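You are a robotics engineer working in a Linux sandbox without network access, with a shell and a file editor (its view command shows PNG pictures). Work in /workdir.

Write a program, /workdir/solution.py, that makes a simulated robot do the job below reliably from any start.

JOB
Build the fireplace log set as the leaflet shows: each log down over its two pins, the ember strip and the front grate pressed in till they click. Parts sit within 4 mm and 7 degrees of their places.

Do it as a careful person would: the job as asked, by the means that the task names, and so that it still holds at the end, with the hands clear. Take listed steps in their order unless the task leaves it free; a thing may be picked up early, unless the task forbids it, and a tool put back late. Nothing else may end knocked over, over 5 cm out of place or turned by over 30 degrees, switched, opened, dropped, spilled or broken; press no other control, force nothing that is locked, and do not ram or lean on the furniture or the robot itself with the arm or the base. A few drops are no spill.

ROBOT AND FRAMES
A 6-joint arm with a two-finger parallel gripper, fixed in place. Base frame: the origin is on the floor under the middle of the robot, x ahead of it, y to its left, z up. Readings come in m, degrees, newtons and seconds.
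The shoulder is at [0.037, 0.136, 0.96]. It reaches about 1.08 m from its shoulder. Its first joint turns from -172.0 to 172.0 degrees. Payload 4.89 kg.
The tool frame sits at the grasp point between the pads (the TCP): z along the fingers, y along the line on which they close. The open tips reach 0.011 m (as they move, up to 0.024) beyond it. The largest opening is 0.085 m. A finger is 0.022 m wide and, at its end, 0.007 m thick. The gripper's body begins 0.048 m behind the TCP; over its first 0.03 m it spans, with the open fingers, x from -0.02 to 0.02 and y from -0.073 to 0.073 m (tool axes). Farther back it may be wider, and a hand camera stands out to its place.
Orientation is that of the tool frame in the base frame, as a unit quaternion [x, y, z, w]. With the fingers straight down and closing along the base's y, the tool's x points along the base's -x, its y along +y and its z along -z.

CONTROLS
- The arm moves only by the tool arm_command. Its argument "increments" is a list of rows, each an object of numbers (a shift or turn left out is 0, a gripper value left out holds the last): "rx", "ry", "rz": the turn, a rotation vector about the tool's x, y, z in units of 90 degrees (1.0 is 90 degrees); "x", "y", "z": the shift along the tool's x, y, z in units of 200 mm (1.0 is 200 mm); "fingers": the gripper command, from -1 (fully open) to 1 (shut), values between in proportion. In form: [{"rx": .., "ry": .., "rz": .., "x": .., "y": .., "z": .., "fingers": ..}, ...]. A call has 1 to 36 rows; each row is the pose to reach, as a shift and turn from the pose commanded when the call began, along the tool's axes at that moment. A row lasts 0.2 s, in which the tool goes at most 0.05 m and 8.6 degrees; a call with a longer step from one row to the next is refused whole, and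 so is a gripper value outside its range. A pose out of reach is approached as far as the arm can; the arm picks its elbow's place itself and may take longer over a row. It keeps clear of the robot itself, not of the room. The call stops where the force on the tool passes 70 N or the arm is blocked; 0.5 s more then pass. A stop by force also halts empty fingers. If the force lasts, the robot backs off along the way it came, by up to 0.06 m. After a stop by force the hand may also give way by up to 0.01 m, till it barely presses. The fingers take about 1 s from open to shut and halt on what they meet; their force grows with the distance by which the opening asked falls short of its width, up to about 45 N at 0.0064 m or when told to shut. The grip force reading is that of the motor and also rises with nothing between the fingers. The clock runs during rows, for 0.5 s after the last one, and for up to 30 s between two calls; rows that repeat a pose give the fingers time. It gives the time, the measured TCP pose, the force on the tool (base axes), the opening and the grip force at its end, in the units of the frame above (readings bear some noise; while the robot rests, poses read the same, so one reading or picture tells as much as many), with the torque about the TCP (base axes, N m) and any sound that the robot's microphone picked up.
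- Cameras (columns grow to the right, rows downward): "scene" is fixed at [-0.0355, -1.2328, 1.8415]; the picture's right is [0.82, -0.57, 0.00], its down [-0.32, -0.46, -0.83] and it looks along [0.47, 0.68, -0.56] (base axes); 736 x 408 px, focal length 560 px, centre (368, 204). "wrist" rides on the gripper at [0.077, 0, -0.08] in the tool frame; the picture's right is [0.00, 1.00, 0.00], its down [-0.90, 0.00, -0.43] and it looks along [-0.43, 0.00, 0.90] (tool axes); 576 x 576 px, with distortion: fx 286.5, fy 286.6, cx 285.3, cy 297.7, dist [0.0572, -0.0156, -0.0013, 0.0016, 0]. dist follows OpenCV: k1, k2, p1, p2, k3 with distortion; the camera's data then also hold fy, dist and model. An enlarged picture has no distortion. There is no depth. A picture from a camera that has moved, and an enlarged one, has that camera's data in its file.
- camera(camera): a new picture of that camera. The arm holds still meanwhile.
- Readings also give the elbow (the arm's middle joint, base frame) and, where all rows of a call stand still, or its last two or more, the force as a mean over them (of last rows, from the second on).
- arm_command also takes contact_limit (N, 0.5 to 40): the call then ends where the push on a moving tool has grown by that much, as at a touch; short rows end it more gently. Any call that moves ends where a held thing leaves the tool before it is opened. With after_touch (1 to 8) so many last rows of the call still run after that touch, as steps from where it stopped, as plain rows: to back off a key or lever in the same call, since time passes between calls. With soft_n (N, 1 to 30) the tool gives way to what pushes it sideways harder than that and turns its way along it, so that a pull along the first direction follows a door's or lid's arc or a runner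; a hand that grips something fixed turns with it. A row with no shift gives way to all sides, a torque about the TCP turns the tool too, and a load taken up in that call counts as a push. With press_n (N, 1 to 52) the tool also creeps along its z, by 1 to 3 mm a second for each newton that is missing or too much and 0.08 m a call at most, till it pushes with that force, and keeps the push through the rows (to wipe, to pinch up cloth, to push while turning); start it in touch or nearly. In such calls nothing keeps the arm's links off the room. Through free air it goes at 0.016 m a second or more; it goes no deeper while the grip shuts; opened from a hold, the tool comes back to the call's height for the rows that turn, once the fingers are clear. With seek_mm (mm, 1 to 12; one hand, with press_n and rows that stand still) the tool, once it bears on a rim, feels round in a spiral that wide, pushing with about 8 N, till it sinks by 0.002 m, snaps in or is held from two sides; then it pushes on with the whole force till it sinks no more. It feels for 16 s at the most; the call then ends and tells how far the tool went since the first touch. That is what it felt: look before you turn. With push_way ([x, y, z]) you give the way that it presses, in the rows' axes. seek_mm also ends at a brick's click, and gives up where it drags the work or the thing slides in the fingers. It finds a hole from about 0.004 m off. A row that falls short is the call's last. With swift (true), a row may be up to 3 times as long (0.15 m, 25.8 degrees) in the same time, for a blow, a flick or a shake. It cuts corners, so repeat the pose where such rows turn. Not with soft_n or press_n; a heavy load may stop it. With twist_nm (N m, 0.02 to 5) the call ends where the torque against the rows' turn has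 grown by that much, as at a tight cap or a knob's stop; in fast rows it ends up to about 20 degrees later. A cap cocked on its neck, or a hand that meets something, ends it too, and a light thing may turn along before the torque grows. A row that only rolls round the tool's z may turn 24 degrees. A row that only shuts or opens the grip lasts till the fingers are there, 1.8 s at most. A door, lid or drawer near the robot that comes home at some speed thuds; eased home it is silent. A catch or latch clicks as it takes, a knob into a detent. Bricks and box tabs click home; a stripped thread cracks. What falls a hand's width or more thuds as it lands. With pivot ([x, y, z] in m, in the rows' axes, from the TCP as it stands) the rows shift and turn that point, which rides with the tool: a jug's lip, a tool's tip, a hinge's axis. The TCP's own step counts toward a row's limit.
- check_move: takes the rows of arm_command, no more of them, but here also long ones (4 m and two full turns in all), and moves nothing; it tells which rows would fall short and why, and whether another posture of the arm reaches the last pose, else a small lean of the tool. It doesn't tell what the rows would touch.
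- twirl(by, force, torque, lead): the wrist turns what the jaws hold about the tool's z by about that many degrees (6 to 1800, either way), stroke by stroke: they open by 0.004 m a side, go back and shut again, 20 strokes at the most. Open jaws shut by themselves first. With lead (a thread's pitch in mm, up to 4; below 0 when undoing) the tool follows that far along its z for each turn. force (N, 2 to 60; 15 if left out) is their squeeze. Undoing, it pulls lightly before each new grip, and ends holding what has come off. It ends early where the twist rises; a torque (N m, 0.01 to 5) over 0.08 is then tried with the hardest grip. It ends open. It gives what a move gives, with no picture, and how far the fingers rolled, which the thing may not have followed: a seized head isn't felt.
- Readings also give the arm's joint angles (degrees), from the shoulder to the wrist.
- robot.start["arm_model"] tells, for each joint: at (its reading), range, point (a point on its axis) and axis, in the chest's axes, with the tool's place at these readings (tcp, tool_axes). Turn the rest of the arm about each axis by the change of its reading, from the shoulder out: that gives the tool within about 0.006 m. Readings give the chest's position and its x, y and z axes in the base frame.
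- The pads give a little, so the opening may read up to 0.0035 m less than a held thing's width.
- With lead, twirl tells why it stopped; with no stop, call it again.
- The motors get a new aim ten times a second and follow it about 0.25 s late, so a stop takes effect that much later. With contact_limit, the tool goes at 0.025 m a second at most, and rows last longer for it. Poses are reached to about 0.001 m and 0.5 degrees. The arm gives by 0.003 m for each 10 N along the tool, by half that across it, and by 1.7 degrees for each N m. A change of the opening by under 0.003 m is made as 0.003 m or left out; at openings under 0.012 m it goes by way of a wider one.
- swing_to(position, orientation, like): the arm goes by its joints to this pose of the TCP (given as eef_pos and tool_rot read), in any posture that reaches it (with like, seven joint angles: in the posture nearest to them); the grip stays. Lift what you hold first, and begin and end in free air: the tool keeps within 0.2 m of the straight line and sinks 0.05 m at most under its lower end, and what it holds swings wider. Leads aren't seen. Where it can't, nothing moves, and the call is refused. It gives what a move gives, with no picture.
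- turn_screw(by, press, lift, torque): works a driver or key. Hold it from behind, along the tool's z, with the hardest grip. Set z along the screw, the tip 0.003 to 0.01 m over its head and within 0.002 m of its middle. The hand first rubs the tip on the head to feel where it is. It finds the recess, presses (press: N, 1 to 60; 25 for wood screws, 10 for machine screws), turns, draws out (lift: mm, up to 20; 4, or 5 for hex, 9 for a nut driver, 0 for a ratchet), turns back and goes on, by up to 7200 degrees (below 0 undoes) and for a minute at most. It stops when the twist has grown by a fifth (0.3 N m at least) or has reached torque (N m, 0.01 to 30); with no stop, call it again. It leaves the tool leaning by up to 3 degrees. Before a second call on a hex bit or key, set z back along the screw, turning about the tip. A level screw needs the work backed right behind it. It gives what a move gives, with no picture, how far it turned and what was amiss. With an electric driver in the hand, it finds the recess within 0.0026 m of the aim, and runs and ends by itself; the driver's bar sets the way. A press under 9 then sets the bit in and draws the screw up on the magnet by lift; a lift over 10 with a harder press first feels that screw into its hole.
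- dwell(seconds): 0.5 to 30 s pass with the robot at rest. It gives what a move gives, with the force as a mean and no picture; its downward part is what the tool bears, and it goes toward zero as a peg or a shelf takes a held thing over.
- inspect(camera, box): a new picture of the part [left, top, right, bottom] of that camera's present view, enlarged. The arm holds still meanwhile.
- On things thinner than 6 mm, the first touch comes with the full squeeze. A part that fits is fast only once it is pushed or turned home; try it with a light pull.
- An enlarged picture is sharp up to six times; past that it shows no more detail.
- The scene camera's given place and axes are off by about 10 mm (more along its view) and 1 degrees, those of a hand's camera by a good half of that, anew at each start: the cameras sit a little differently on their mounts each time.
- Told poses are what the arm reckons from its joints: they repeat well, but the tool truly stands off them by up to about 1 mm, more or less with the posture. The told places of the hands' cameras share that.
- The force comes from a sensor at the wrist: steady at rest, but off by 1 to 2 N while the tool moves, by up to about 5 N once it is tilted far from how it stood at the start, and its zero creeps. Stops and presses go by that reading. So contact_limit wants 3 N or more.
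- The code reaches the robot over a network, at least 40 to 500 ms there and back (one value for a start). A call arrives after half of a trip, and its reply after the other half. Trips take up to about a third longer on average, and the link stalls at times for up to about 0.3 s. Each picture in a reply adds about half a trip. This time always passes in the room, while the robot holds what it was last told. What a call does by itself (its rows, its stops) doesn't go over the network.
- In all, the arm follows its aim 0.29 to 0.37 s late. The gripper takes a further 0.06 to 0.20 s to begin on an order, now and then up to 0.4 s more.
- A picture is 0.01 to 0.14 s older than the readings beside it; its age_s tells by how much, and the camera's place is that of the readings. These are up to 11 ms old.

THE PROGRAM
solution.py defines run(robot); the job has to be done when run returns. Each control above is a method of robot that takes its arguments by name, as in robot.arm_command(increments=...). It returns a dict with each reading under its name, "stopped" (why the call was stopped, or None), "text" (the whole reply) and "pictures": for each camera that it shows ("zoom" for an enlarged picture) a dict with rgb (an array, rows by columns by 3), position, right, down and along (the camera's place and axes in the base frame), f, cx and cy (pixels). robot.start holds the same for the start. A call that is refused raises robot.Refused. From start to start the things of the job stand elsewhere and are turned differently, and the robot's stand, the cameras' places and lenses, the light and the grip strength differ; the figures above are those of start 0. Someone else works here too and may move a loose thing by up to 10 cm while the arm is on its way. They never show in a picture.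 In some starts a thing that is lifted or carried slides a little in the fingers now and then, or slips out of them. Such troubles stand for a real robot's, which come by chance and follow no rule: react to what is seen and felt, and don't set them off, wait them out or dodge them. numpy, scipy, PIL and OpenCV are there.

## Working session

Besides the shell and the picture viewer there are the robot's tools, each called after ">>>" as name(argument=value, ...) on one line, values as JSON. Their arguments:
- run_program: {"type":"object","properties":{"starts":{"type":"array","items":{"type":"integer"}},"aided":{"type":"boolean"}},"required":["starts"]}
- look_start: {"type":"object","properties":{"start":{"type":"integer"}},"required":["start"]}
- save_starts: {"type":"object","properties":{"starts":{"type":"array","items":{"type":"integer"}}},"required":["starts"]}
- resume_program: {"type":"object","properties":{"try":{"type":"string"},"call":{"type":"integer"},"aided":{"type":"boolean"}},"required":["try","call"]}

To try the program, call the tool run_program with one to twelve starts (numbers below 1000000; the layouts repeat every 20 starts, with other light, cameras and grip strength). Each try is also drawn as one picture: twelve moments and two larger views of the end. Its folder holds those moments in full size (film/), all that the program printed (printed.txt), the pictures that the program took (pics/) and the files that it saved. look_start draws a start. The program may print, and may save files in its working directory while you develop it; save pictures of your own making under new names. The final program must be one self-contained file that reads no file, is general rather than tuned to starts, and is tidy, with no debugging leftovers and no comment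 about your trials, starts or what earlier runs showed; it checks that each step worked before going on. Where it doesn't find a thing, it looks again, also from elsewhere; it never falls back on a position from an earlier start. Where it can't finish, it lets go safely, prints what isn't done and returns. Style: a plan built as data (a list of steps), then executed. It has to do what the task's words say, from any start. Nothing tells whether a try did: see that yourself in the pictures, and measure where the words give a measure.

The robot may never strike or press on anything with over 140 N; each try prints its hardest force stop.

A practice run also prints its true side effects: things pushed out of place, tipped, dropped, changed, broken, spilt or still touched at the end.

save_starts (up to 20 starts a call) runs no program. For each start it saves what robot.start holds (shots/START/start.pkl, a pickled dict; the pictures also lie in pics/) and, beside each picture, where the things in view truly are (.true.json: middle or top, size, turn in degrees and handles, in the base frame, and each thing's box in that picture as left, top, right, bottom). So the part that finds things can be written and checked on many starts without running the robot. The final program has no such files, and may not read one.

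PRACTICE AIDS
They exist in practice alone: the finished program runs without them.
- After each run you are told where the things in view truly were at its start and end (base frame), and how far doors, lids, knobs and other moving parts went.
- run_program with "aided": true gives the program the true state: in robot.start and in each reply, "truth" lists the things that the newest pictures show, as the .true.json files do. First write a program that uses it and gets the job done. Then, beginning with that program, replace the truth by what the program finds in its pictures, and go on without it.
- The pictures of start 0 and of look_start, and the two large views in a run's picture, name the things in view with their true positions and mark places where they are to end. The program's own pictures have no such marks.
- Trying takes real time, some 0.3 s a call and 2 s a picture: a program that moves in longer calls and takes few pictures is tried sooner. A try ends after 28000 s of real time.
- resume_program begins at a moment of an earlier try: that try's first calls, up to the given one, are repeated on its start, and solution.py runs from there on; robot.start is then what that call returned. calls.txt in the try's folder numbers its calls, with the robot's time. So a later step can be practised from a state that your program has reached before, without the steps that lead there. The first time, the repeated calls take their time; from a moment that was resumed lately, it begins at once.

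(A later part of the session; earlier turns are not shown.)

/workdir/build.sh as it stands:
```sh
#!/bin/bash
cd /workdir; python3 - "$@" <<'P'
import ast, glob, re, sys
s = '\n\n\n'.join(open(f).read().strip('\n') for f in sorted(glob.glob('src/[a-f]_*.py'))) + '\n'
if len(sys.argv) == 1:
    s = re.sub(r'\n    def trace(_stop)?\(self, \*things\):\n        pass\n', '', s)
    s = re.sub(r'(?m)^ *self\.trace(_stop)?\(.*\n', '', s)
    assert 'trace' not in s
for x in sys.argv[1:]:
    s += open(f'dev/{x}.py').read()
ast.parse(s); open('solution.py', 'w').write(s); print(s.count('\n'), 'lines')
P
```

```bash
cd /workdir && sed -n 1140,1590p solution.py
```

```text
            return hands[0], hands[-1], opening
    return None


# ---------------------------------------------------------------- the job

PLAN = [
    Step("ember strip", STRIP, place=(0, 10, -9, 0), entry=9, drop=2, clicks=True,
         thick=20, tips=10.5, offset=-15, presses=((0, 16, 0), (-20, 16, 0), (20, 16, 0))),
    Step("back log", BACK_LOG, place=(10, 48, 0, 0), entry=60, drop=16,
         thick=48, tips=13, presses=((0, 20, 0),)),
    Step("left front log", FRONT_LOG, place=(-75, -24, 0, 0), entry=60, drop=16,
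         thick=44.5, tips=13, presses=((0, 20, 0),)),
    Step("right front log", FRONT_LOG, place=(75, -24, 0, 0), entry=60, drop=16,
         thick=44.5, tips=13, presses=((0, 20, 0),)),
    Step("birch log", BIRCH_LOG, place=(-82.5, 12, 40, 52.63), entry=20, drop=8,
         thick=32.5, tips=5, presses=((0, 14, 0),)),
    Step("charred log", CHARRED_LOG, place=(57.5, 12, 40, 64.08), entry=20, drop=8,
         thick=31, tips=5, presses=((0, 13.5, 0),)),
    Step("front grate", GRATE, place=(0, -63, -9, 0), entry=9, drop=2, clicks=True, snug=True, aside=45,
         thick=6, tips=20, offset=-POST_PITCH, presses=((-POST_PITCH / 2, 32.75, 90), (POST_PITCH / 2, 32.75, 90))),
]

TABLE_HEIGHT = 0.77
PARK = shift(0.55, 0, 1.1) @ DOWN
# Where the hand stands to look for the bed (base frame), and the yaws and slants from which it is then measured.
OVERVIEWS = [(0.72, -0.1), (0.66, 0.25), (0.62, -0.45), (0.5, -0.1)]
BED_VIEWS = [(0, 8, 0), (0, 38, 0), (85, 8, -15), (135, 8, -10), (-85, 8, 15), (-85, 35, 10)]
# The places over the board from which loose parts are looked for, at first and then again.
SURVEYS = [((-0.2, -0.06), (0.2, -0.06)), ((-0.36, -0.14), (0, -0.14), (0.36, -0.14))]
# The shifts (mm) and turns with which a part is offered again when it doesn't go in.
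OFFERS = [(0, 0, 0), (0, 0, 0), (0, 1.5, 0), (0, -1.5, 0), (1.5, 0, 0), (-1.5, 0, 0), (0, 0, 1), (0, 0, -1)]
# How a snug part's front right corner is led into the slot, along its front wall: x, y, z (mm), roll and pitch.
CORNER_PATH = [(-4, 4, 14, 10, 3), (-4, 4, 6.5, 10, 3), (-4, -3, 6, 10, 3),
               (-4, -3, 4, 10, 3), (-4, -1, 4, 0, 3), (-4, 0, 4, 0, 3)]
TRIES = 14


def misplacement(pose, seat):
    """The shift (mm) and the turn (degrees) of a part from its seat, either way round."""
    error = inverse(seat) @ pose
    error = error @ FLIPS[int(error[0, 0] < 0)]
    return error[:3, 3] / MM, np.linalg.norm(rotation_vector(error))


class Job:
    """What is known about the bed and the parts, and the actions that the steps are made of."""

    def __init__(self, robot):
        self.arm, self.troubles = Arm(robot), (Setback, robot.Refused)
        self.bed, self.board, self.bed_in_doubt = None, None, True
        self.done, self.loose = [], []
        self.step = self.before = self.hold = self.imprint = self.origin = self.laid = None

    @property
    def parts(self):
        return [(step.shape, step.seat(self.bed)) for step in self.done]

    @property
    def built(self):
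        return [(BED, self.bed), *self.parts]

    @property
    def room(self):
        return Room(self.board, self.built + self.loose)

    @property
    def held(self):
        return self.arm.pose @ inverse(self.hold)

    @property
    def clicked(self):
        return self.step.clicks and self.arm.heard_click

    # ---- getting about and looking

    def travel(self, goal):
        """Rises till the hand and what it holds are above everything, crosses over, and sinks to the goal."""
        start, points = self.arm.aim, hand_corners(self.arm.opening)
        if self.arm.holding:
            points = np.r_[points, apply(inverse(self.hold), self.step.shape.corners)]
        hang = max(-(points @ between(start, goal, share)[2, :3]).min() for share in np.linspace(0, 1, 9))
        height = (TABLE_HEIGHT if self.board is None else self.board[2, 3]) + CLEAR_HEIGHT + hang
        first, last = (shift(z=max(height - pose[2, 3], 0)) @ pose for pose in (start, goal))
        way = [between(first, last, share) for share in np.linspace(0, 1, 7)]
        for pose in (first, last) if all(reachable(pose, 0.005) for pose in way) else map(within_reach, way):
            if np.abs(pose - self.arm.aim).max() > 1e-6:
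                self.arm.move(pose)
        if distance(self.arm.aim, goal) > 1 * MM:
            self.arm.move(goal, pace=0.025)

    def picture(self, points):
        picture = self.arm.picture(points)
        picture.balance(apply(self.board, BARE_WOOD))
        return picture

    def view(self, eye, points, yaw):
        """A picture of these points from about that place."""
        self.travel(viewpoint(eye, points, self.board, yaw))
        return self.picture(points)

    def close_views(self, shape, pose, slants=(0, -28, 28, -50, 50), count=3):
        pictures = []
        for tool in close_viewpoints(shape, pose, self.board, slants, count):
            self.travel(tool)
            pictures.append(self.picture(apply(pose, shape.corners)))
        return pictures

    def bed_guesses(self):
        """Rough poses of the bed as seen from one place after another, and last the one measured before."""
        for x, y in OVERVIEWS:
            self.travel(shift(x, y, TABLE_HEIGHT + 0.38) @ DOWN)
            spot = shift(x + 0.08, y, TABLE_HEIGHT) @ turn(z=-90)
            picture = self.arm.picture(apply(spot, CELLS.reshape(-1, 3)))
            picture.balance(apply(spot, BARE_WOOD), leeway=0.28)
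            guess = find_bed(picture, spot, self.done)
            if guess is not None:
                yield guess
        if self.bed is not None:
            yield self.bed

    def measure_bed(self):
        """Finds the bed and measures it from several sides; the first time, the camera's mount too."""
        first, mount_error = self.bed is None, self.arm.mount.error
        for guess in self.bed_guesses():
            if first:
                self.board = guess @ shift(z=-BED_HEIGHT)
            pictures = [self.view(guess[:3, 3] + apply(turn(z=yaw) @ turn(y=-out) @ turn(x=side), (0, 0, 0.32)),
                                  apply(guess, BED.corners), yaw) for yaw, out, side in BED_VIEWS]
            spans = ((24, 18, 14, 10) if first else ()) + (7, 4, 2.5, 1.5, 1.2)
            bed, support = fit(BED, guess, pictures, [(step.shape, step.seat(guess)) for step in self.done],
                               (30, 30, 30, 0.2, 0.2, 5), spans, calibrate=first)
            if support > (0.5 if first else 0.35):
                self.bed, self.bed_in_doubt = bed, False
                if first:
                    self.board = level(bed) @ shift(z=-BED_HEIGHT)
                return
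            self.arm.mount.error = mount_error
        raise Setback("the bed isn't in sight")

    def bed_stands(self, pictures, others, along, across):
        """Whether the pictures show the bed where it was measured, to within so many mm along and across it."""
        pose, support = fit(BED, self.bed, pictures, self.parts + others, (10, 10, 0.05, 0.01, 0.01, 2))
        x, y, _ = np.abs(apply(inverse(self.bed) @ pose, BED.corners) - BED.corners).max(axis=0) / MM
        return support > 0.25 and x < along and y < across

    def survey(self, stations):
        """Finds the parts that are still loose; the step's own may have been dropped since the last time."""
        area = np.array(list(itertools.product((-0.27, 0.27), (-0.2, 0.17), [0])))
        pictures = [self.view(apply(self.board, (x, y, 0.42)), apply(self.board @ shift(x), area), 0)
                    for x, y in stations]
        if not self.bed_stands(pictures, [], along=4.5, across=2):
            self.measure_bed()
        shape, shapes, strays = self.step.shape, [step.shape for step in PLAN if step not in self.done], []
        if stations in self.before:
            earlier, place = self.before[stations]
            changes = [now.changes(then, shape, place) for now, then in zip(pictures, earlier)]
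            pose = find_stray(shape, changes, self.board)
            strays = [] if pose is None else [(shape, pose)]
        self.loose = strays + find_parts(shapes[len(strays):], pictures, self.built + strays, self.board)
        return pictures

    def inverted(self, pose, pictures, others):
        """Whether the step's log lies the other way up than fitted; on its side, it lies about as it was set down."""
        if self.laid is not None and abs(roll(pose)) > 20 and distance(pose, self.laid) < 0.05:
            return pose[:3, 2] @ self.laid[:3, 2] < 0
        return upside_down(self.step.shape, pose, pictures, others)

    def examine(self, guess, earlier):
        """The pose of the step's part from close by, or None if it isn't there; neighbours are measured again too."""
        shape = self.step.shape
        pictures = self.close_views(shape, guess)
        self.loose = without(self.loose, guess)
        others = self.built + self.loose
        score, pose = lying_pose(shape, guess, pictures, others, self.board[2, 3])
        if score < 1.5 or distance(pose, guess) > 6 * MM:
            _, rough = coinciding(shape, guess, pictures, others, self.board)
            free_score, free_pose = lying_pose(shape, rough, pictures, others)
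            score, pose = (free_score, free_pose) if free_score > score + 0.08 else (score, pose)
        if len(shape.holes) and self.inverted(pose, pictures, others):
            pose = pose @ turn(x=180)
        if score < 1.05:
            return None
        for index, (kind, place) in enumerate(self.loose):
            if cdist(spine(shape, pose), spine(kind, place)).min() < 0.09:
                around_it = self.built + without(self.loose, place) + [(shape, pose)]
                self.loose[index] = kind, lying_pose(kind, place, pictures + earlier, around_it, self.board[2, 3])[1]
        return pose

    def locate(self):
        """The pose of the step's part, wherever it lies."""
        self.arm.grip(FULL_OPENING)
        for stations in SURVEYS:
            pictures = self.survey(stations)
            for guess in [pose for kind, pose in self.loose if kind is self.step.shape]:
                pose = self.examine(guess, pictures)
                if pose is not None:
                    self.before.setdefault(stations, (pictures, pose))
                    return pose
        raise Setback("it isn't in sight")

    def look_at_held(self):
        """Measures how the part sits in the fingers, as it may have slid or turned there."""
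        picture = self.picture(np.r_[apply(self.held, self.step.shape.corners), apply(self.bed, BED.corners)])
        score, in_tool = self.imprint.find(picture)
        if score < 0.4 and hole_contrast(self.step.shape, self.arm.pose @ in_tool, [picture], []) < 0.5:
            raise Setback("it has shifted in the fingers")
        self.hold = inverse(in_tool)
        return picture

    def placement(self):
        """How the step's part sits at its seat: its shift and turn from there, or None if it doesn't show there."""
        shape, seat = self.step.shape, self.step.seat(self.bed)
        self.arm.grip(FULL_OPENING)
        pictures = self.close_views(shape, seat, (-25, 25, -45, 45), 2)
        if not self.bed_stands(pictures, [(shape, seat)], along=2, across=2):
            self.measure_bed()
        seat = self.step.seat(self.bed)
        score, pose = seated_pose(shape, seat, pictures, self.parts)
        return misplacement(pose, seat) if score > 0.35 else None

    # ---- acting

    def feel(self, goal, touch=6):
        """Goes to the goal, slowly at the end, and stops at a touch; gives the way that was left."""
        way = distance(self.arm.aim, goal)
        if way < 0.012 or self.arm.move(between(goal, self.arm.aim, 0.008 / way), pace=4 * MM, contact_limit=touch):
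            self.arm.move(goal, pace=1.5 * MM, contact_limit=touch)
        return distance(self.arm.pose, goal)

    def withdraw(self, opening):
        self.arm.grip(opening)
        self.arm.move(self.arm.pose @ shift(z=-0.045), pace=0.008)

    def shove(self, pose):
        """Pushes a part that lies too tight to be gripped out into the open."""
        way = shoving(self.step, pose, self.room)
        if way is None:
            raise Setback("there is no way to grip it")
        first, last, opening = way
        self.arm.grip(opening)
        self.travel(first @ shift(z=-0.05))
        if self.feel(first) < 4 * MM:
            self.arm.move(last, pace=3 * MM, contact_limit=12, soft_n=2)
            self.arm.move(between(self.arm.aim, first, 4 * MM / max(distance(self.arm.aim, first), 4 * MM)))

    def pick(self, pose):
        """Grips the part and lifts it; False if it had to be pushed free first."""
        shape, arm, others = self.step.shape, self.arm, self.built + self.loose
        choice = picking(self.step, pose, self.bed, self.room, Room(self.board, self.built))
        if choice is None:
            self.shove(pose)
            self.travel(arm.aim)
            return False
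        pose, hold, width, opening = choice
        tool = pose @ hold
        self.travel(tool @ shift(z=-np.clip((self.board[2, 3] + 0.085 - tool[2, 3]) / -tool[2, 2], 0.04, 0.07)))
        picture = self.picture(apply(pose, shape.corners))
        seen, support = fit(shape, pose, [picture], others, (1, 2, 0.1, 0.05, 0.05, 0.5), (6, 4, 2.5))
        if overlap(shape, seen, [picture], others) + support < 0.8 or distance(seen, pose) > 3 * MM:
            raise Setback("it was moved")
        arm.grip(opening)
        self.require(self.feel(tool) < 4 * MM, opening, "the fingers met something")
        arm.grip(0)
        self.require(abs(arm.opening - width) < 5 * MM, opening, "the fingers didn't close on it")
        picture = self.picture(apply(pose, shape.corners))
        self.require(not shifted_along(shape, pose, picture, others), opening, "it was moved along its length")
        arm.holding, self.hold, self.origin, self.laid = arm.opening, inverse(pose) @ arm.pose, pose, None
        self.imprint = Imprint(shape, pose, picture)
        lifted = arm.move(shift(z=0.03) @ arm.aim, pace=5 * MM, contact_limit=25)
        self.require(lifted, opening, "it is caught on something")
        self.look_at_held()
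        return True

    def require(self, condition, opening, trouble):
        if not condition:
            self.withdraw(opening)
            raise Setback(trouble)

    def free_spot(self):
        return laying(self.step, self.held, self.hold, self.arm.holding, self.room)

    def set_down(self):
        """Sets the held part down on the board where it can be gripped better, or else where it came from."""
        spot = self.free_spot()
        spot = self.origin if spot is None else spot
        self.travel(shift(z=0.03) @ spot @ self.hold)
        self.feel(shift(z=-0.012) @ spot @ self.hold, touch=4)
        self.laid = spot
        self.withdraw(self.arm.holding + RELEASE)

    def lower(self, goal):
        """Lowers the held part toward the goal for as long as it sinks; gives the height that is left."""
        left = self.arm.pose[2, 3] - goal[2, 3]
        while not self.arm.move(shift(z=-left) @ self.arm.aim, pace=1.5 * MM, contact_limit=12, soft_n=2):
            left, before = self.arm.pose[2, 3] - goal[2, 3], left
            if before - left < 0.8 * MM or left < 2.5 * MM or self.clicked:
                break
        return self.arm.pose[2, 3] - goal[2, 3]

    def hover(self, rise, offer):
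        """Holds the part that far over its entry, shifted and turned by the offer.

        Gives the hand's pose for letting go and the part's drop from there, or None if the hand won't fit in.
        """
        way = seating(self.step, self.bed, self.hold, self.arm.holding, Room(self.board, self.built))
        if way is None:
            return None
        _, seat, drop = way
        x, y, yaw = offer
        goal = (shift(*self.bed[:3, :3] @ (x * MM, y * MM, (self.step.entry + rise) * MM))
                @ seat @ turn(z=yaw) @ self.hold)
        (self.travel if distance(self.arm.aim, goal) > 0.07 else self.arm.move)(goal)
        return shift(z=drop) @ seat @ self.hold, drop

    def corner_in(self, goal):
        """Leads one corner of the held part into its slot, feels for the slot's end, and levels the part there."""
        shape = self.step.shape
        corner = self.step.seat(self.bed) @ shift(shape.length / 2, -shape.width / 2, -shape.height / 2)

        def hand(x, y, z, tilt, slope):
            return corner @ shift(x * MM, y * MM, z * MM) @ turn(x=tilt, y=slope) @ inverse(corner) @ goal

        for place in CORNER_PATH:
            self.arm.move(hand(*place), pace=2 * MM)
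        along, _, depth, _, slope = CORNER_PATH[-1]
        beyond, flush = (hand(x, 0, depth, 0, slope) for x in (-along, 0))
        for _ in range(4):
            free = self.arm.move(beyond, pace=0.6 * MM, contact_limit=4)
            along, before = (self.arm.pose - flush)[:3, 3] @ corner[:3, 0] / MM, along
            if free or along - before < 0.5:
                break
        self.arm.move(hand(along, 0, depth, 0, 0), pace=1 * MM)

    def insert(self):
        """Puts the held part on its pins or into its slot and lets go; False if it needs another grip."""
        step = self.step
        for offer in OFFERS[:3] if step.snug else OFFERS:
            if seating(step, self.bed, self.hold, self.arm.holding, Room(self.board, self.built)) is None:
                return False
            self.hover(20, (0, -step.aside, 0))
            self.bed_in_doubt = True
            picture = self.look_at_held()
            if not self.bed_stands([picture], [(step.shape, self.held)], along=8, across=5):
                raise Setback("the bed was moved")
            way = (not step.aside or self.hover(20, offer)) and self.hover(5, offer)
            if not way:
                return False
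            goal, drop = way
            start = self.arm.pose
            if step.snug:
                self.corner_in(shift(z=-drop) @ goal)
            left = self.lower(shift(z=-1.5 * MM) @ goal) - 1.5 * MM
            if self.clicked or left < (4 * MM if step.clicks else step.drop * MM - drop):
                self.withdraw(self.arm.holding + RELEASE)
                return True
            self.arm.move(shift(z=start[2, 3] + 0.015 - self.arm.pose[2, 3]) @ self.arm.pose, pace=5 * MM)
        return False

    def press(self, highest, limit):
        """Presses on the part with the shut fingers, harder and harder up to limit, till it clicks or is down.

        A part whose top is met higher than highest above its place isn't lined up, and is left alone.
        """
        arm, seat, room = self.arm, self.step.seat(self.bed), Room(self.board, self.built)
        tools = [pinch(seat @ shift(x * MM, 0, z * MM) @ turn(z=yaw), 0) for x, z, yaw in self.step.presses]
        arm.grip(0)
        for tool in (tool for tool in tools if room.passes(tool, 0, 1 * MM)):
            self.travel(tool @ shift(z=-highest - 0.02))
            idle = arm.force
            self.feel(tool @ shift(z=3 * MM))
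            lined_up = -2.5 * MM < arm.pose[2, 3] - tool[2, 3] < highest
            for _ in range(18 * lined_up):
                if self.clicked or (arm.force - idle)[2] > limit or arm.pose[2, 3] < tool[2, 3] - 7 * MM:
                    break
                arm.push(2 * MM)
            arm.move(arm.pose @ shift(z=-0.06), pace=0.008)
            if self.clicked or not lined_up:
                return

    def sits(self):
        """Whether the part is in its place; it is pressed home first if it has to click or still stands high."""
        if self.step.clicks:
            if not self.clicked:
                self.press(highest=6.5 * MM, limit=58)
            return self.clicked
        placement = self.placement()
        if placement is not None and placement[0][2] > 2:
            self.press(highest=0.02, limit=12)
            placement = self.placement()
        return placement is not None and np.abs(placement[0]).max() < 3 and placement[1] < 5

    def let_go(self, goal=None):
        """Frees the hand, setting down what it holds, and raises it or takes it to the goal."""
        for _ in range(3):
            try:
                if self.arm.holding:
                    self.set_down()
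                self.travel(self.arm.pose if goal is None else goal)
                return
            except self.troubles as trouble:
                print(f"letting go: {trouble}")

    def attempt(self):
        """One go at the step's part, from wherever it is; whether it is then in its place.

        A part that was perched on something is first set down on the board, where it is measured better.
        """
        if self.bed_in_doubt:
            self.measure_bed()
        pose = self.locate()
        offset, angle = misplacement(pose, self.step.seat(self.bed))
        if np.abs(offset[:2]).max() < 6 and offset[2] < 20 and angle < 8 and self.sits():
            return True
        if not self.pick(pose):
            return False
        perched = abs(self.step.shape.lowest(pose) - self.board[2, 3]) > 5 * MM
        if (perched and self.free_spot() is not None) or not self.insert():
            self.set_down()
            return False
        if not self.sits():
            raise Setback("it doesn't sit in its place")
        return True

    def build(self, step):
        """Carries out one step, starting over after each setback; whether its part is in place."""
        self.step, self.before, self.arm.heard_click = step, {}, False
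        for _ in range(TRIES):
            try:
                if self.clicked or self.attempt():
                    self.done.append(step)
                    self.bed_in_doubt = False
                    return True
            except self.troubles as trouble:
                print(f"{step.name}: {trouble}")
                self.let_go()
        return False


def run(robot):
    job = Job(robot)
    for step in PLAN:
        if not job.build(step):
            break
    job.let_go(PARK)
    missing = [step.name for step in PLAN if step not in job.done]
    print("Not done: " + ", ".join(missing) if missing else "The log set is built.")
```

```bash
cd /workdir && rm -rf src_ctx6 && cp -r src src_ctx6 && cat dev/drop.py && cat dev/summ.py && ./build.sh overlay drop
```

```text
# practice only: lets each part fall once on its way to the bed
_insert, _send = Job.insert, Arm.send
DROP = dict(armed=False, seen=set(), rng=None)
def insert(job):
    if DROP['rng'] is None: DROP['rng'] = np.random.default_rng(int(abs(job.bed[0, 3]) * 1e7) % 100000)
    if job.step not in DROP['seen'] and seating(job.step, job.bed, job.hold, job.arm.holding, Room(job.board, job.built)):
        DROP['seen'].add(job.step); DROP['armed'] = True
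    return _insert(job)
def send(arm, rows, goal, **options):
    if DROP['armed'] and np.linalg.norm((goal - arm.aim)[:2, 3]) > 0.015:
        DROP['armed'] = False
        k = int(DROP['rng'].uniform(0.0, 1.0) * (len(rows) - 2))
        rows = [dict(r) for r in rows[:k + 3]]
        for r in rows[k:]: r['fingers'] = float(1 - 2 * (arm.holding + 0.016) / FULL_OPENING)
        arm.reply = arm.robot.arm_command(increments=rows); arm.aim = arm.pose; arm.holding = 0
        raise Setback("dropped on purpose")
    return _send(arm, rows, goal, **options)
Job.insert, Arm.send = insert, send
_locate = Job.locate
def locate(job):
    DROP['fails'] = DROP.get('fails', 0) + 1 if DROP.get('step') is job.step else 0
    DROP['step'] = job.step
    if DROP['fails'] > 10: raise SystemExit
    return _locate(job)
Job.locate = locate
def print(*a):
    dlog('>>', *a)
    if 'purpose' not in a[0]: _print(*a)
_run2 = run
def run(robot):
    try: _run2(robot)
    except SystemExit: _print('gave up')
import sys,glob,re
for d in sorted(glob.glob(f'/workdir/runs/{sys.argv[1]}_*'),key=lambda x:int(x.split('start')[1])):
    try: L=open(d+'/dev.txt').read().split('\n')
    except FileNotFoundError: continue
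    print('==',d.split('/')[-1])
    for l in L:
        m=re.search(r'slid \[(.*?)\] \[(.*?)\]',l); e=re.search(r'err \[(.*?)\]',l)
        big=m and (max(abs(float(x)) for x in m[1].split())>2.5 or max(abs(float(x)) for x in m[2].split())>2.5)
        bad=e and max(abs(float(x)) for x in e[1].split())>2.6
        if big or bad or l.startswith('>>') and 'is built' not in l or ('call' in l and 'snap' not in l) or ' lay ' in l or ' shove ' in l: print('  ',re.sub(r' +',' ',l)[:190].replace('; the commanded pose is now the measured one',''))
1699 lines
```

>>> run_program(starts=[109,110,117,120], aided=true)

```text
start 109: the program ran to its end; ended at 2197 s after 1086 calls; force stops 0; side effects: none; picture: runs/034_start109/film.png
truly, at the start (base frame, m): log bed middle [0.751, -0.063, 0.79], turned -92.0 degrees; back log middle [0.766, 0.31, 0.77], turned -178.0 degrees; front log middle [0.683, 0.204, 0.77], turned -2.0 degrees; front log middle [0.838, 0.19, 0.77], turned -2.0 degrees; birch log middle [0.775, -0.279, 0.764], turned -2.0 degrees; charred log middle [0.714, -0.347, 0.764], turned -2.0 degrees; ember strip middle [0.629, -0.06, 0.763], turned -92.0 degrees; front grate middle [0.742, -0.418, 0.776], turned -2.0 degrees
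truly, at the end (base frame, m): log bed middle [0.751, -0.063, 0.79], turned -92.0 degrees; back log middle [0.8, -0.075, 0.79], turned 89.0 degrees; front log middle [0.724, -0.138, 0.79], turned 88.0 degrees; front log middle [0.729, 0.012, 0.79], turned -90.0 degrees; birch log middle [0.766, 0.019, 0.824], turned -39.0 degrees; charred log middle [0.762, -0.121, 0.824], turned -27.0 degrees; ember strip middle [0.761, -0.063, 0.774], turned -92.0 degrees; front grate middle [0.688, -0.061, 0.787], turned -91.0 degrees; plywood board middle [0.751, -0.063, 0.746], turned -92.0 degrees
The log set is built.

start 110: the program ran to its end; ended at 1878 s after 806 calls; force stops 0; side effects: none; picture: runs/034_start110/film.png
truly, at the start (base frame, m): log bed middle [0.709, -0.124, 0.79], turned -89.0 degrees; back log middle [0.705, 0.226, 0.77], turned 1.0 degrees; front log middle [0.631, 0.14, 0.77], turned 1.0 degrees; front log middle [0.786, 0.132, 0.77], turned 1.0 degrees; birch log middle [0.741, -0.338, 0.764], turned 1.0 degrees; charred log middle [0.682, -0.409, 0.764], turned 1.0 degrees; ember strip middle [0.587, -0.125, 0.763], turned -89.0 degrees; front grate middle [0.712, -0.479, 0.776], turned 1.0 degrees; plywood board middle [0.709, -0.124, 0.746], turned -89.0 degrees
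truly, at the end (base frame, m): log bed middle [0.709, -0.124, 0.79], turned -89.0 degrees; back log middle [0.757, -0.134, 0.79], turned 90.0 degrees; front log middle [0.685, -0.198, 0.79], turned -89.0 degrees; front log middle [0.684, -0.049, 0.79], turned -88.0 degrees; birch log middle [0.719, -0.041, 0.824], turned -37.0 degrees; charred log middle [0.722, -0.182, 0.824], turned -25.0 degrees; ember strip middle [0.719, -0.124, 0.774], turned 91.0 degrees; front grate middle [0.646, -0.125, 0.787], turned -89.0 degrees; plywood board middle [0.709, -0.124, 0.746], turned -89.0 degrees
ember strip: it slipped out of the fingers
back log: it slipped out of the fingers
back log: it slipped out of the fingers
left front log: it slipped out of the fingers
right front log: it slipped out of the fingers
front grate: it slipped out of the fingers
The log set is built.

start 117: the program ran to its end; ended at 1696 s after 849 calls; force stops 0; side effects: none; picture: runs/034_start117/film.png
truly, at the start (base frame, m): log bed middle [0.719, -0.065, 0.79], turned -86.0 degrees; back log middle [0.696, 0.284, 0.77], turned 4.0 degrees; front log middle [0.627, 0.194, 0.77], turned 4.0 degrees; front log middle [0.782, 0.195, 0.77], turned 4.0 degrees; birch log middle [0.763, -0.278, 0.764], turned 4.0 degrees; charred log middle [0.708, -0.351, 0.764], turned 4.0 degrees; ember strip middle [0.598, -0.073, 0.763], turned -86.0 degrees; front grate middle [0.743, -0.419, 0.776], turned 4.0 degrees; plywood board middle [0.719, -0.065, 0.746], turned -86.0 degrees
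truly, at the end (base frame, m): log bed middle [0.72, -0.065, 0.79], turned -86.0 degrees; back log middle [0.769, -0.072, 0.79], turned 94.0 degrees; front log middle [0.691, 0.008, 0.79], turned -85.0 degrees; front log middle [0.701, -0.143, 0.79], turned -87.0 degrees; birch log middle [0.726, 0.018, 0.824], turned -33.0 degrees; charred log middle [0.736, -0.122, 0.824], turned -22.0 degrees; ember strip middle [0.73, -0.065, 0.774], turned -86.0 degrees; front grate middle [0.657, -0.07, 0.787], turned -86.0 degrees; plywood board middle [0.719, -0.065, 0.746], turned -86.0 degrees
charred log: it was moved
The log set is built.

start 120: the program ran to its end; ended at 1368 s after 628 calls; force stops 0; side effects: ls front0 on the floor; picture: runs/034_start120/film.png
truly, at the start (base frame, m): log bed middle [0.833, -0.056, 0.79], turned -88.0 degrees; back log middle [0.818, 0.293, 0.77], turned 2.0 degrees; front log middle [0.747, 0.205, 0.77], turned 2.0 degrees; front log middle [0.902, 0.202, 0.77], turned 2.0 degrees; birch log middle [0.872, -0.27, 0.764], turned 2.0 degrees; charred log middle [0.809, -0.321, 0.764], turned -175.0 degrees; ember strip middle [0.711, -0.062, 0.763], turned -88.0 degrees; front grate middle [0.848, -0.411, 0.776], turned 2.0 degrees; plywood board middle [0.833, -0.056, 0.746], turned -88.0 degrees
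truly, at the end (base frame, m): log bed middle [0.833, -0.057, 0.79], turned -88.0 degrees; back log middle [0.881, -0.065, 0.79], turned -88.0 degrees; front log middle [0.806, 0.017, 0.79], turned -87.0 degrees; birch log middle [0.872, -0.27, 0.764], turned 2.0 degrees; charred log middle [0.809, -0.321, 0.764], turned -175.0 degrees; ember strip middle [0.843, -0.056, 0.774], turned -88.0 degrees; front grate middle [0.848, -0.411, 0.776], turned 2.0 degrees; yellow thread cone middle [0.97, 0.51, 0.79], turned -90.0 degrees
left front log: it slipped out of the fingers
right front log: it isn't in sight
right front log: it isn't in sight
right front log: it isn't in sight
right front log: it isn't in sight
right front log: it isn't in sight
right front log: it isn't in sight
right front log: it isn't in sight
right front log: it isn't in sight
right front log: it isn't in sight
right front log: it isn't in sight
gave up
```

```bash
cd /workdir && python3 dev/summ.py 034 | sed -n '/start120/,$p' | head -60; grep -n "front" runs/034_start120/dev.txt | head -60 | cut -c1-220
```

```text
== 034_start120
   >> ember strip: dropped on purpose
   53 102s examine ember strip 1.68 [ 0.2 10.4 4.6] h0.0 p-0.1 r38.8 | err [-3.6 -0.6 0.5] 0.3 tilt 51
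   56 112s last ember strip 1.86 [ 0.4 11.3 4.6] h0.0 p-0.1 r38.8 | err [-2.7 -0.9 0.5] 0.3 tilt 51
   61 121s grasp ember strip 0.00 [ 0.2 10.4 4.6] h0.0 p-0.1 r38.8 | err [-3.6 -0.6 0.5] 0.3 tilt 51
   63 124s held ember strip 0.94 [ 0.7 9.9 34.4] h-0.1 p-0.1 r38.9 slid [ 0. 0. -0.] [ 0. -0.1 -0. ] w28.8 | err [-3.1 -1.1 0.3] 0.2 tilt 50
   63 124s lay ember strip 0.00 [ -0. -130. -7.6] h-180.0 p-0.0 r16.0 
   92 185s lay ember strip 0.00 [ -0. -130. -6.5] h-180.0 p-0.0 r28.0 
   >> back log: dropped on purpose
   184 367s lay back log 0.00 [ -20. -120. -0.] h0.0 p0.0 r0.0 
   215 430s held back log 0.59 [10. 48.2 95.5] h-0.1 p0.4 r-0.1 slid [-0.4 -0. -3.9] [ 0. 0.3 -0. ] w48.4 | err [-0.6 0.1 0.1] 0.2 tilt 0
    call 249 501.6 ['heard: thud']
   >> left front log: dropped on purpose
   270 543s lay front log 0.00 [-220. 70. 1.9] h90.0 p-0.0 r14.0 
    call 300 608.4 ['stopped in row 14: the held thing left the tool']
   >> left front log: it slipped out of the fingers
   323 662s lay front log 0.00 [-160. -120. 1.5] h0.0 p0.0 r-10.0 
    call 388 798.4 ['heard: thud']
   >> right front log: dropped on purpose
   399 822s examine front log 0.65 [-352.7 -211.4 2. ] h-2.3 p0.0 r92.0 | err [-198.4 270.2 -18.5] -3.0 tilt 0
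   411 851s examine front log 0.83 [-496.3 -256.6 11.1] h-163.3 p4.9 r90.0 | err [-249.3 411.9 -9.4] 16.0 tilt 0
   >> right front log: it isn't in sight
   423 880s examine front log 0.67 [-345.4 -211.9 2. ] h-2.3 p0.0 r91.2 | err [-198.7 262.8 -18.5] -3.1 tilt 0
   435 908s examine front log 0.87 [-485.8 -252.7 17.2] h-171.7 p-21.7 r89.9 | err [-245. 401.5 -3.4] 7.6 tilt 0
   >> right front log: it isn't in sight
   447 936s examine front log 1.00 [-439.5 -322.2 28. ] h17.9 p-19.1 r90.0 | err [-312.6 352.5 7.5] 17.2 tilt 0
   459 964s examine front log 0.94 [-486.2 -252.2 16.4] h-175.3 p-14.6 r90.5 | err [-244.5 402. -4.1] 4.0 tilt 0
   >> right front log: it isn't in sight
   471 993s examine front log 1.03 [-429. -327.5 20.8] h29.5 p-29.6 r90.0 | err [-317.5 341.8 0.3] 28.8 tilt 0
   483 1020s examine front log 0.88 [-489.5 -250.5 13.9] h-171.1 p-22.8 r90.0 | err [-243. 405.4 -6.6] 8.2 tilt 0
   >> right front log: it isn't in sight
   495 1049s examine front log 0.76 [-455.3 -226.8 0.7] h7.7 p-0.7 r89.8 | err [-217.9 372.1 -19.8] 7.0 tilt 0
   507 1076s examine front log 0.93 [-483.3 -251.5 14.8] h-176.5 p-12.3 r90.0 | err [-243.7 399.1 -5.7] 2.7 tilt 0
   >> right front log: it isn't in sight
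   519 1105s examine front log 0.76 [-456.3 -219.6 -13.1] h8.6 p2.4 r90.2 | err [-210.7 373.4 -33.6] 7.9 tilt 0
   531 1133s examine front log 0.83 [-497. -257. -8.9] h-163.1 p-2.4 r89.9 | err [-249.7 412.6 -29.4] 16.2 tilt 0
   >> right front log: it isn't in sight
   543 1161s examine front log 0.76 [-441.9 -238.9 -27.5] h-159.4 p1.7 r-90.1 | err [-229.4 358.3 -48. ] 19.9 tilt 0
   555 1191s examine front log 0.84 [-494.8 -255.2 -8.8] h-162.8 p-4.0 r90.0 | err [-247.8 410.4 -29.3] 16.5 tilt 0
   >> right front log: it isn't in sight
   567 1220s examine front log 0.81 [-450.3 -247.4 6.3] h-177.7 p-9.9 r90.4 | err [-238.3 366.3 -14.2] 1.6 tilt 0
   579 1248s examine front log 0.85 [-489.2 -255.2 4.4] h-162.5 p-4.8 r90.0 | err [-247.7 404.9 -16.1] 16.7 tilt 0
   >> right front log: it isn't in sight
   591 1277s examine front log 0.73 [-410.6 -261.2 -3.4] h106.5 p7.9 r90.1 | err [-250.5 326.1 -23.9] -74.2 tilt 0
   603 1305s examine front log 0.93 [-486.9 -254. 21.3] h-173.7 p-18.1 r90.6 | err [-246.3 402.6 0.8] 5.6 tilt 0
   >> right front log: it isn't in sight
   615 1334s examine front log 0.77 [-454.1 -242.1 -7.1] h-0.1 p3.4 r-90.1 | err [-233.1 370.3 -27.6] -0.8 tilt 0
   627 1363s examine front log 0.86 [-499.1 -256.7 -13.1] h-162.8 p0.4 r89.8 | err [-249.5 414.7 -33.6] 16.5 tilt 0
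   >> right front log: it isn't in sight
3:24 survey ember s 0,-121 r180 ; charred 263,-35 r0 ; front l -265,-75 r0 ; front l -255,79 r0 ; back lo -350,-1 r2 ; front g 356,1 r0 ; birch l 216,30 r-1
10:47 survey ember s -0,10 r-4 ; charred 263,-35 r0 ; front l -265,-76 r0 ; front l -255,79 r-0 ; front g 355,1 r0 ; back lo -351,-1 r3 ; birch l 215,30 r-1
18:76 survey ember s 0,-132 r9 ; charred 263,-35 r1 ; front l -265,-76 r-0 ; front l -255,79 r-0 ; back lo -351,-1 r3 ; front g 355,0 r-0 ; birch l 215,30 r-1
26:105 survey ember s 0,-136 r-6 ; charred 263,-35 r1 ; front l -265,-75 r-0 ; front l -255,80 r0 ; back lo -350,-1 r2 ; front g 355,1 r-0 ; birch l 216,30 r-1
41:145 survey charred 263,-34 r1 ; front l -265,-75 r-1 ; front l -255,79 r0 ; front g 355,1 r-0 ; back lo -351,-1 r2 ; birch l 215,30 r-1
48:168 survey back lo -6,19 r15 ; charred 263,-35 r0 ; front l -255,79 r-0 ; front l -265,-75 r-0 ; front g 355,0 r-0 ; birch l 215,30 r-0
56:196 survey back lo -22,-118 r9 ; charred 263,-35 r0 ; front l -255,79 r-0 ; front l -265,-76 r0 ; front g 355,1 r-0 ; birch l 215,30 r-0
67:231 survey charred 263,-35 r0 ; front l -255,80 r-0 ; front l -265,-75 r-1 ; front g 356,1 r-0 ; birch l 215,30 r-0
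68:237 476s examine front log 1.68 [-255.    79.7    0.2] h89.9 p0.0 r-0.8  | err [ 0.3 -0.8 -0.3] 0.2 tilt 0
69:240 483s last front log 1.78 [-255.1   79.3    0.1] h90.0 p0.0 r-0.8  | err [-0.  -0.7 -0.4] 0.3 tilt 0
70:245 493s grasp front log 0.00 [-255.    79.7    0.2] h89.9 p0.0 r-0.8  | err [ 0.3  0.2 -0.3] 0.2 tilt 0
71:247 497s held front log 0.93 [-255.3   79.9   29.5] h89.9 p-0.0 r-0.8 slid [ 0. -0. -0.] [-0. -0. -0.] w44.4 | err [ 0.5  0.5 -1. ] 0.2 tilt 0
73:>> left front log: dropped on purpose
75:254 survey front l -196,50 r16 ; charred 263,-35 r0 ; front l -265,-75 r-1 ; front g 355,1 r-0 ; birch l 215,30 r-1
76:260 523s examine front log 1.60 [-194.5   46.9    1.5] h66.3 p-0.0 r47.7  | err [-0.   0.5  0. ] -0.4 tilt 47
77:263 531s last front log 1.57 [-194.8   47.2    1.5] h66.4 p-0.0 r47.7  | err [0.3 0.7 0. ] -0.4 tilt 47
78:268 540s grasp front log 0.00 [-194.5   46.9    1.5] h66.3 p-0.0 r47.7  | err [-0.  -0.5  0. ] -0.4 tilt 46
79:270 543s held front log 0.93 [-194.5   46.5   31.3] h66.4 p-0.0 r47.7 slid [ 0. -0.  0.] [-0.  0.  0.] w42.3 | err [-0.4 -0.6 -0.2] -0.3 tilt 46
80:270 543s lay front log 0.00 [-220.    70.     1.9] h90.0 p-0.0 r14.0 
83:282 survey front l -224,78 r1 ; charred 263,-34 r1 ; front l -265,-76 r-1 ; front g 355,1 r-0 ; birch l 215,30 r-0
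84:288 580s examine front log 1.74 [-223.3   70.5    0.3] h89.8 p0.0 r-0.4  | err [-0.6  0.1 -0.2] 0.1 tilt 0
85:291 590s last front log 1.76 [-223.1   70.5    0.2] h89.9 p0.0 r-0.4  | err [-0.6 -0.  -0.2] 0.2 tilt 0
86:296 599s grasp front log 0.00 [-223.3   70.5    0.3] h89.8 p0.0 r-0.4  | err [ 0.4  0.1 -0.2] 0.1 tilt 0
87:298 602s held front log 0.95 [-223.4   70.5   30. ] h89.8 p-0.0 r-0.5 slid [ 0. -0. -0.] [-0. -0. -0.] w44.4 | err [ 0.4  0.2 -0.5] 0.1 tilt 0
89:>> left front log: it slipped out of the fingers
91:307 survey front l -163,5 r35 ; charred 263,-34 r-0 ; front l -264,-75 r-0 ; front g 356,1 r-0 ; birch l 215,30 r-1
92:313 634s examine front log 1.62 [-156.4    5.6   20.7] h-2.8 p-20.5 r-45.5  | err [ 0.3 -0.3 -0.8] -0.5 tilt 48
93:316 650s last front log 1.83 [-156.2    6.2   20.7] h-2.8 p-20.5 r-45.5  | err [ 0.8 -0.4 -0.8] -0.5 tilt 48
94:321 659s grasp front log 0.00 [-156.4    5.6   20.7] h-2.8 p-20.5 r-45.5  | err [ 0.3 -0.3 -0.8] -0.5 tilt 48
95:323 662s held front log 0.91 [-156.6    5.5   50.2] h-2.7 p-20.4 r-45.4 slid [-0.  0.  0.] [0.1 0.  0.1] w42.0 | err [ 0.1 -0.1 -1.3] -0.5 tilt 48
96:323 662s lay front log 0.00 [-160.  -120.     1.5] h0.0 p0.0 r-10.0 
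99:335 survey front l -160,-124 r19 ; charred 263,-35 r1 ; front l -265,-76 r-1 ; front g 355,1 r-0 ; birch l 215,30 r-0
100:341 699s examine front log 1.74 [-159.1 -125.7    0.5] h1.0 p0.0 r-1.5  | err [-1.   0.2  0. ] 0.2 tilt 0
101:344 711s last front log 1.81 [-159.4 -124.9    0.5] h0.9 p0.0 r-1.5  | err [-0.3  0.5  0. ] 0.2 tilt 0
102:349 721s grasp front log 0.00 [-159.1 -125.7    0.5] h1.0 p0.0 r-1.5  | err [-0.   0.2  0. ] -0.8 tilt 0
103:351 724s held front log 0.97 [-158.9 -125.5   30.7] h1.0 p-0.1 r-1.5 slid [0. 0. 0.] [ 0.1 -0.   0. ] w44.8 | err [ 0.2 -0.   0.2] -0.7 tilt 0
104:354 729s held front log 0.80 [-74.8 -24.4 100.5] h-0.1 p0.0 r0.3 slid [0. 0. 0.] [-0. -0. -0.] w44.8 | err [-0.5  0.   0. ] -0.8 tilt 2
108:365 755s seated front log 0.78 [-74.6 -24.9  20.5] h0.1 p0.1 r-0.2  | err [ 0.  -0.3 -0. ] -0.6 tilt 0
110:370 survey charred 263,-35 r1 ; front l -265,-76 r-1 ; front g 355,1 r-0 ; birch l 216,30 r-0
111:376 774s examine front log 1.74 [-265.1  -75.7    0.3] h90.0 p-0.0 r-0.2  | err [-0.3  0.1 -0.2] 0.3 tilt 0
112:379 779s last front log 1.75 [-265.   -75.6    0.3] h90.0 p0.0 r-0.2  | err [-0.2 -0.  -0.2] 0.3 tilt 0
113:384 788s grasp front log 0.00 [-265.1  -75.7    0.3] h90.0 p-0.0 r-0.2  | err [-0.3  0.1 -0.2] -0.7 tilt 0
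114:386 791s held front log 0.99 [-265.1  -75.4   29.9] h90.0 p-0.0 r-0.2 slid [ 0. -0. -0.] [-0. -0.  0.] w44.4 | err [-0.   0.1 -0.6] -0.7 tilt 0
116:>> right front log: dropped on purpose
118:393 survey charred 263,-35 r1 ; front g 355,1 r-0 ; birch l 215,30 r-0 ; front l -359,-211 r90
119:399 822s examine front log 0.65 [-352.7 -211.4    2. ] h-2.3 p0.0 r92.0  | err [-198.4  270.2  -18.5] -3.0 tilt 0
121:405 survey charred 263,-35 r1 ; front g 355,0 r0 ; front l -419,-212 r90 ; birch l 215,30 r1
122:411 851s examine front log 0.83 [-496.3 -256.6   11.1] h-163.3 p4.9 r90.0  | err [-249.3  411.9   -9.4] 16.0 tilt 0
123:>> right front log: it isn't in sight
125:417 survey charred 263,-35 r1 ; front g 355,1 r-0 ; birch l 215,30 r-0 ; front l -348,-211 r90
126:423 880s examine front log 0.67 [-345.4 -211.9    2. ] h-2.3 p0.0 r91.2  | err [-198.7  262.8  -18.5] -3.1 tilt 0
128:429 survey charred 263,-34 r0 ; front g 355,0 r0 ; front l -423,-212 r90 ; birch l 215,31 r0
129:435 908s examine front log 0.87 [-485.8 -252.7   17.2] h-171.7 p-21.7 r89.9  | err [-245.   401.5   -3.4] 7.6 tilt 0
130:>> right front log: it isn't in sight
132:441 survey charred 263,-35 r-0 ; front g 356,0 r-0 ; birch l 215,30 r-0 ; front l -348,-211 r90
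133:447 936s examine front log 1.00 [-439.5 -322.2   28. ] h17.9 p-19.1 r90.0  | err [-312.6  352.5    7.5] 17.2 tilt 0
135:453 survey charred 263,-35 r0 ; front g 355,0 r0 ; front l -425,-212 r90 ; birch l 215,31 r1
136:459 964s examine front log 0.94 [-486.2 -252.2   16.4] h-175.3 p-14.6 r90.5  | err [-244.5  402.    -4.1] 4.0 tilt 0
137:>> right front log: it isn't in sight
139:465 survey charred 263,-34 r0 ; front g 355,1 r-0 ; birch l 215,30 r-0 ; front l -348,-211 r90
```

View /workdir/runs/034_start120/film.png

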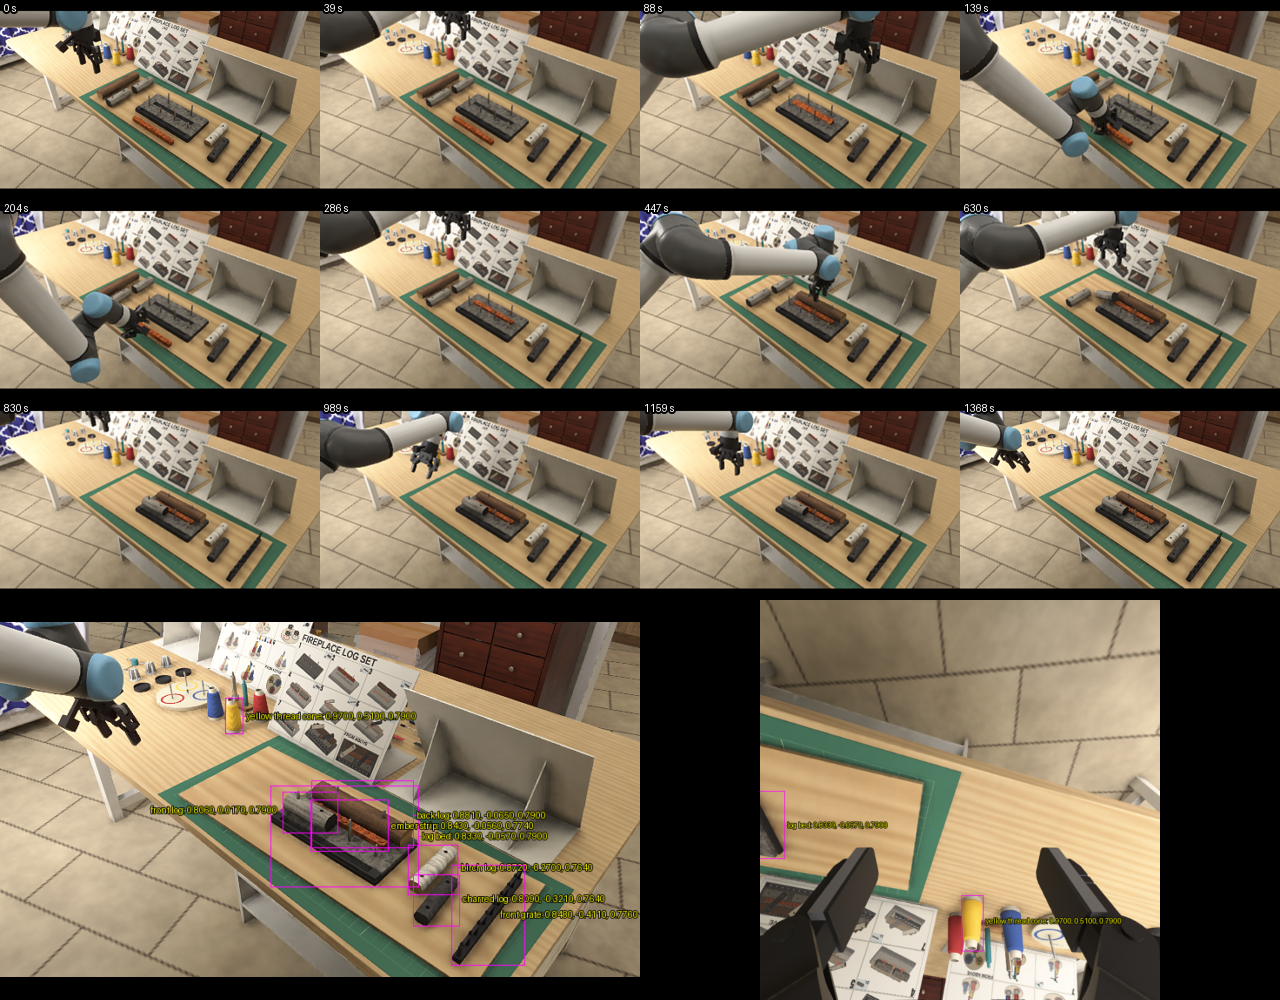

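```bash
cd /workdir && ./build.sh && grep -c -i "truth\|open(\|pickle\|dlog" solution.py; md5sum solution.py; ls runs/034_start109 | grep -v pkl
```

```text
1586 lines
0
c993aac8438f84062a3a5fe384ed7c74  solution.py
calls.txt
dev.txt
film
film.png
pics
printed.txt
solution.py
```

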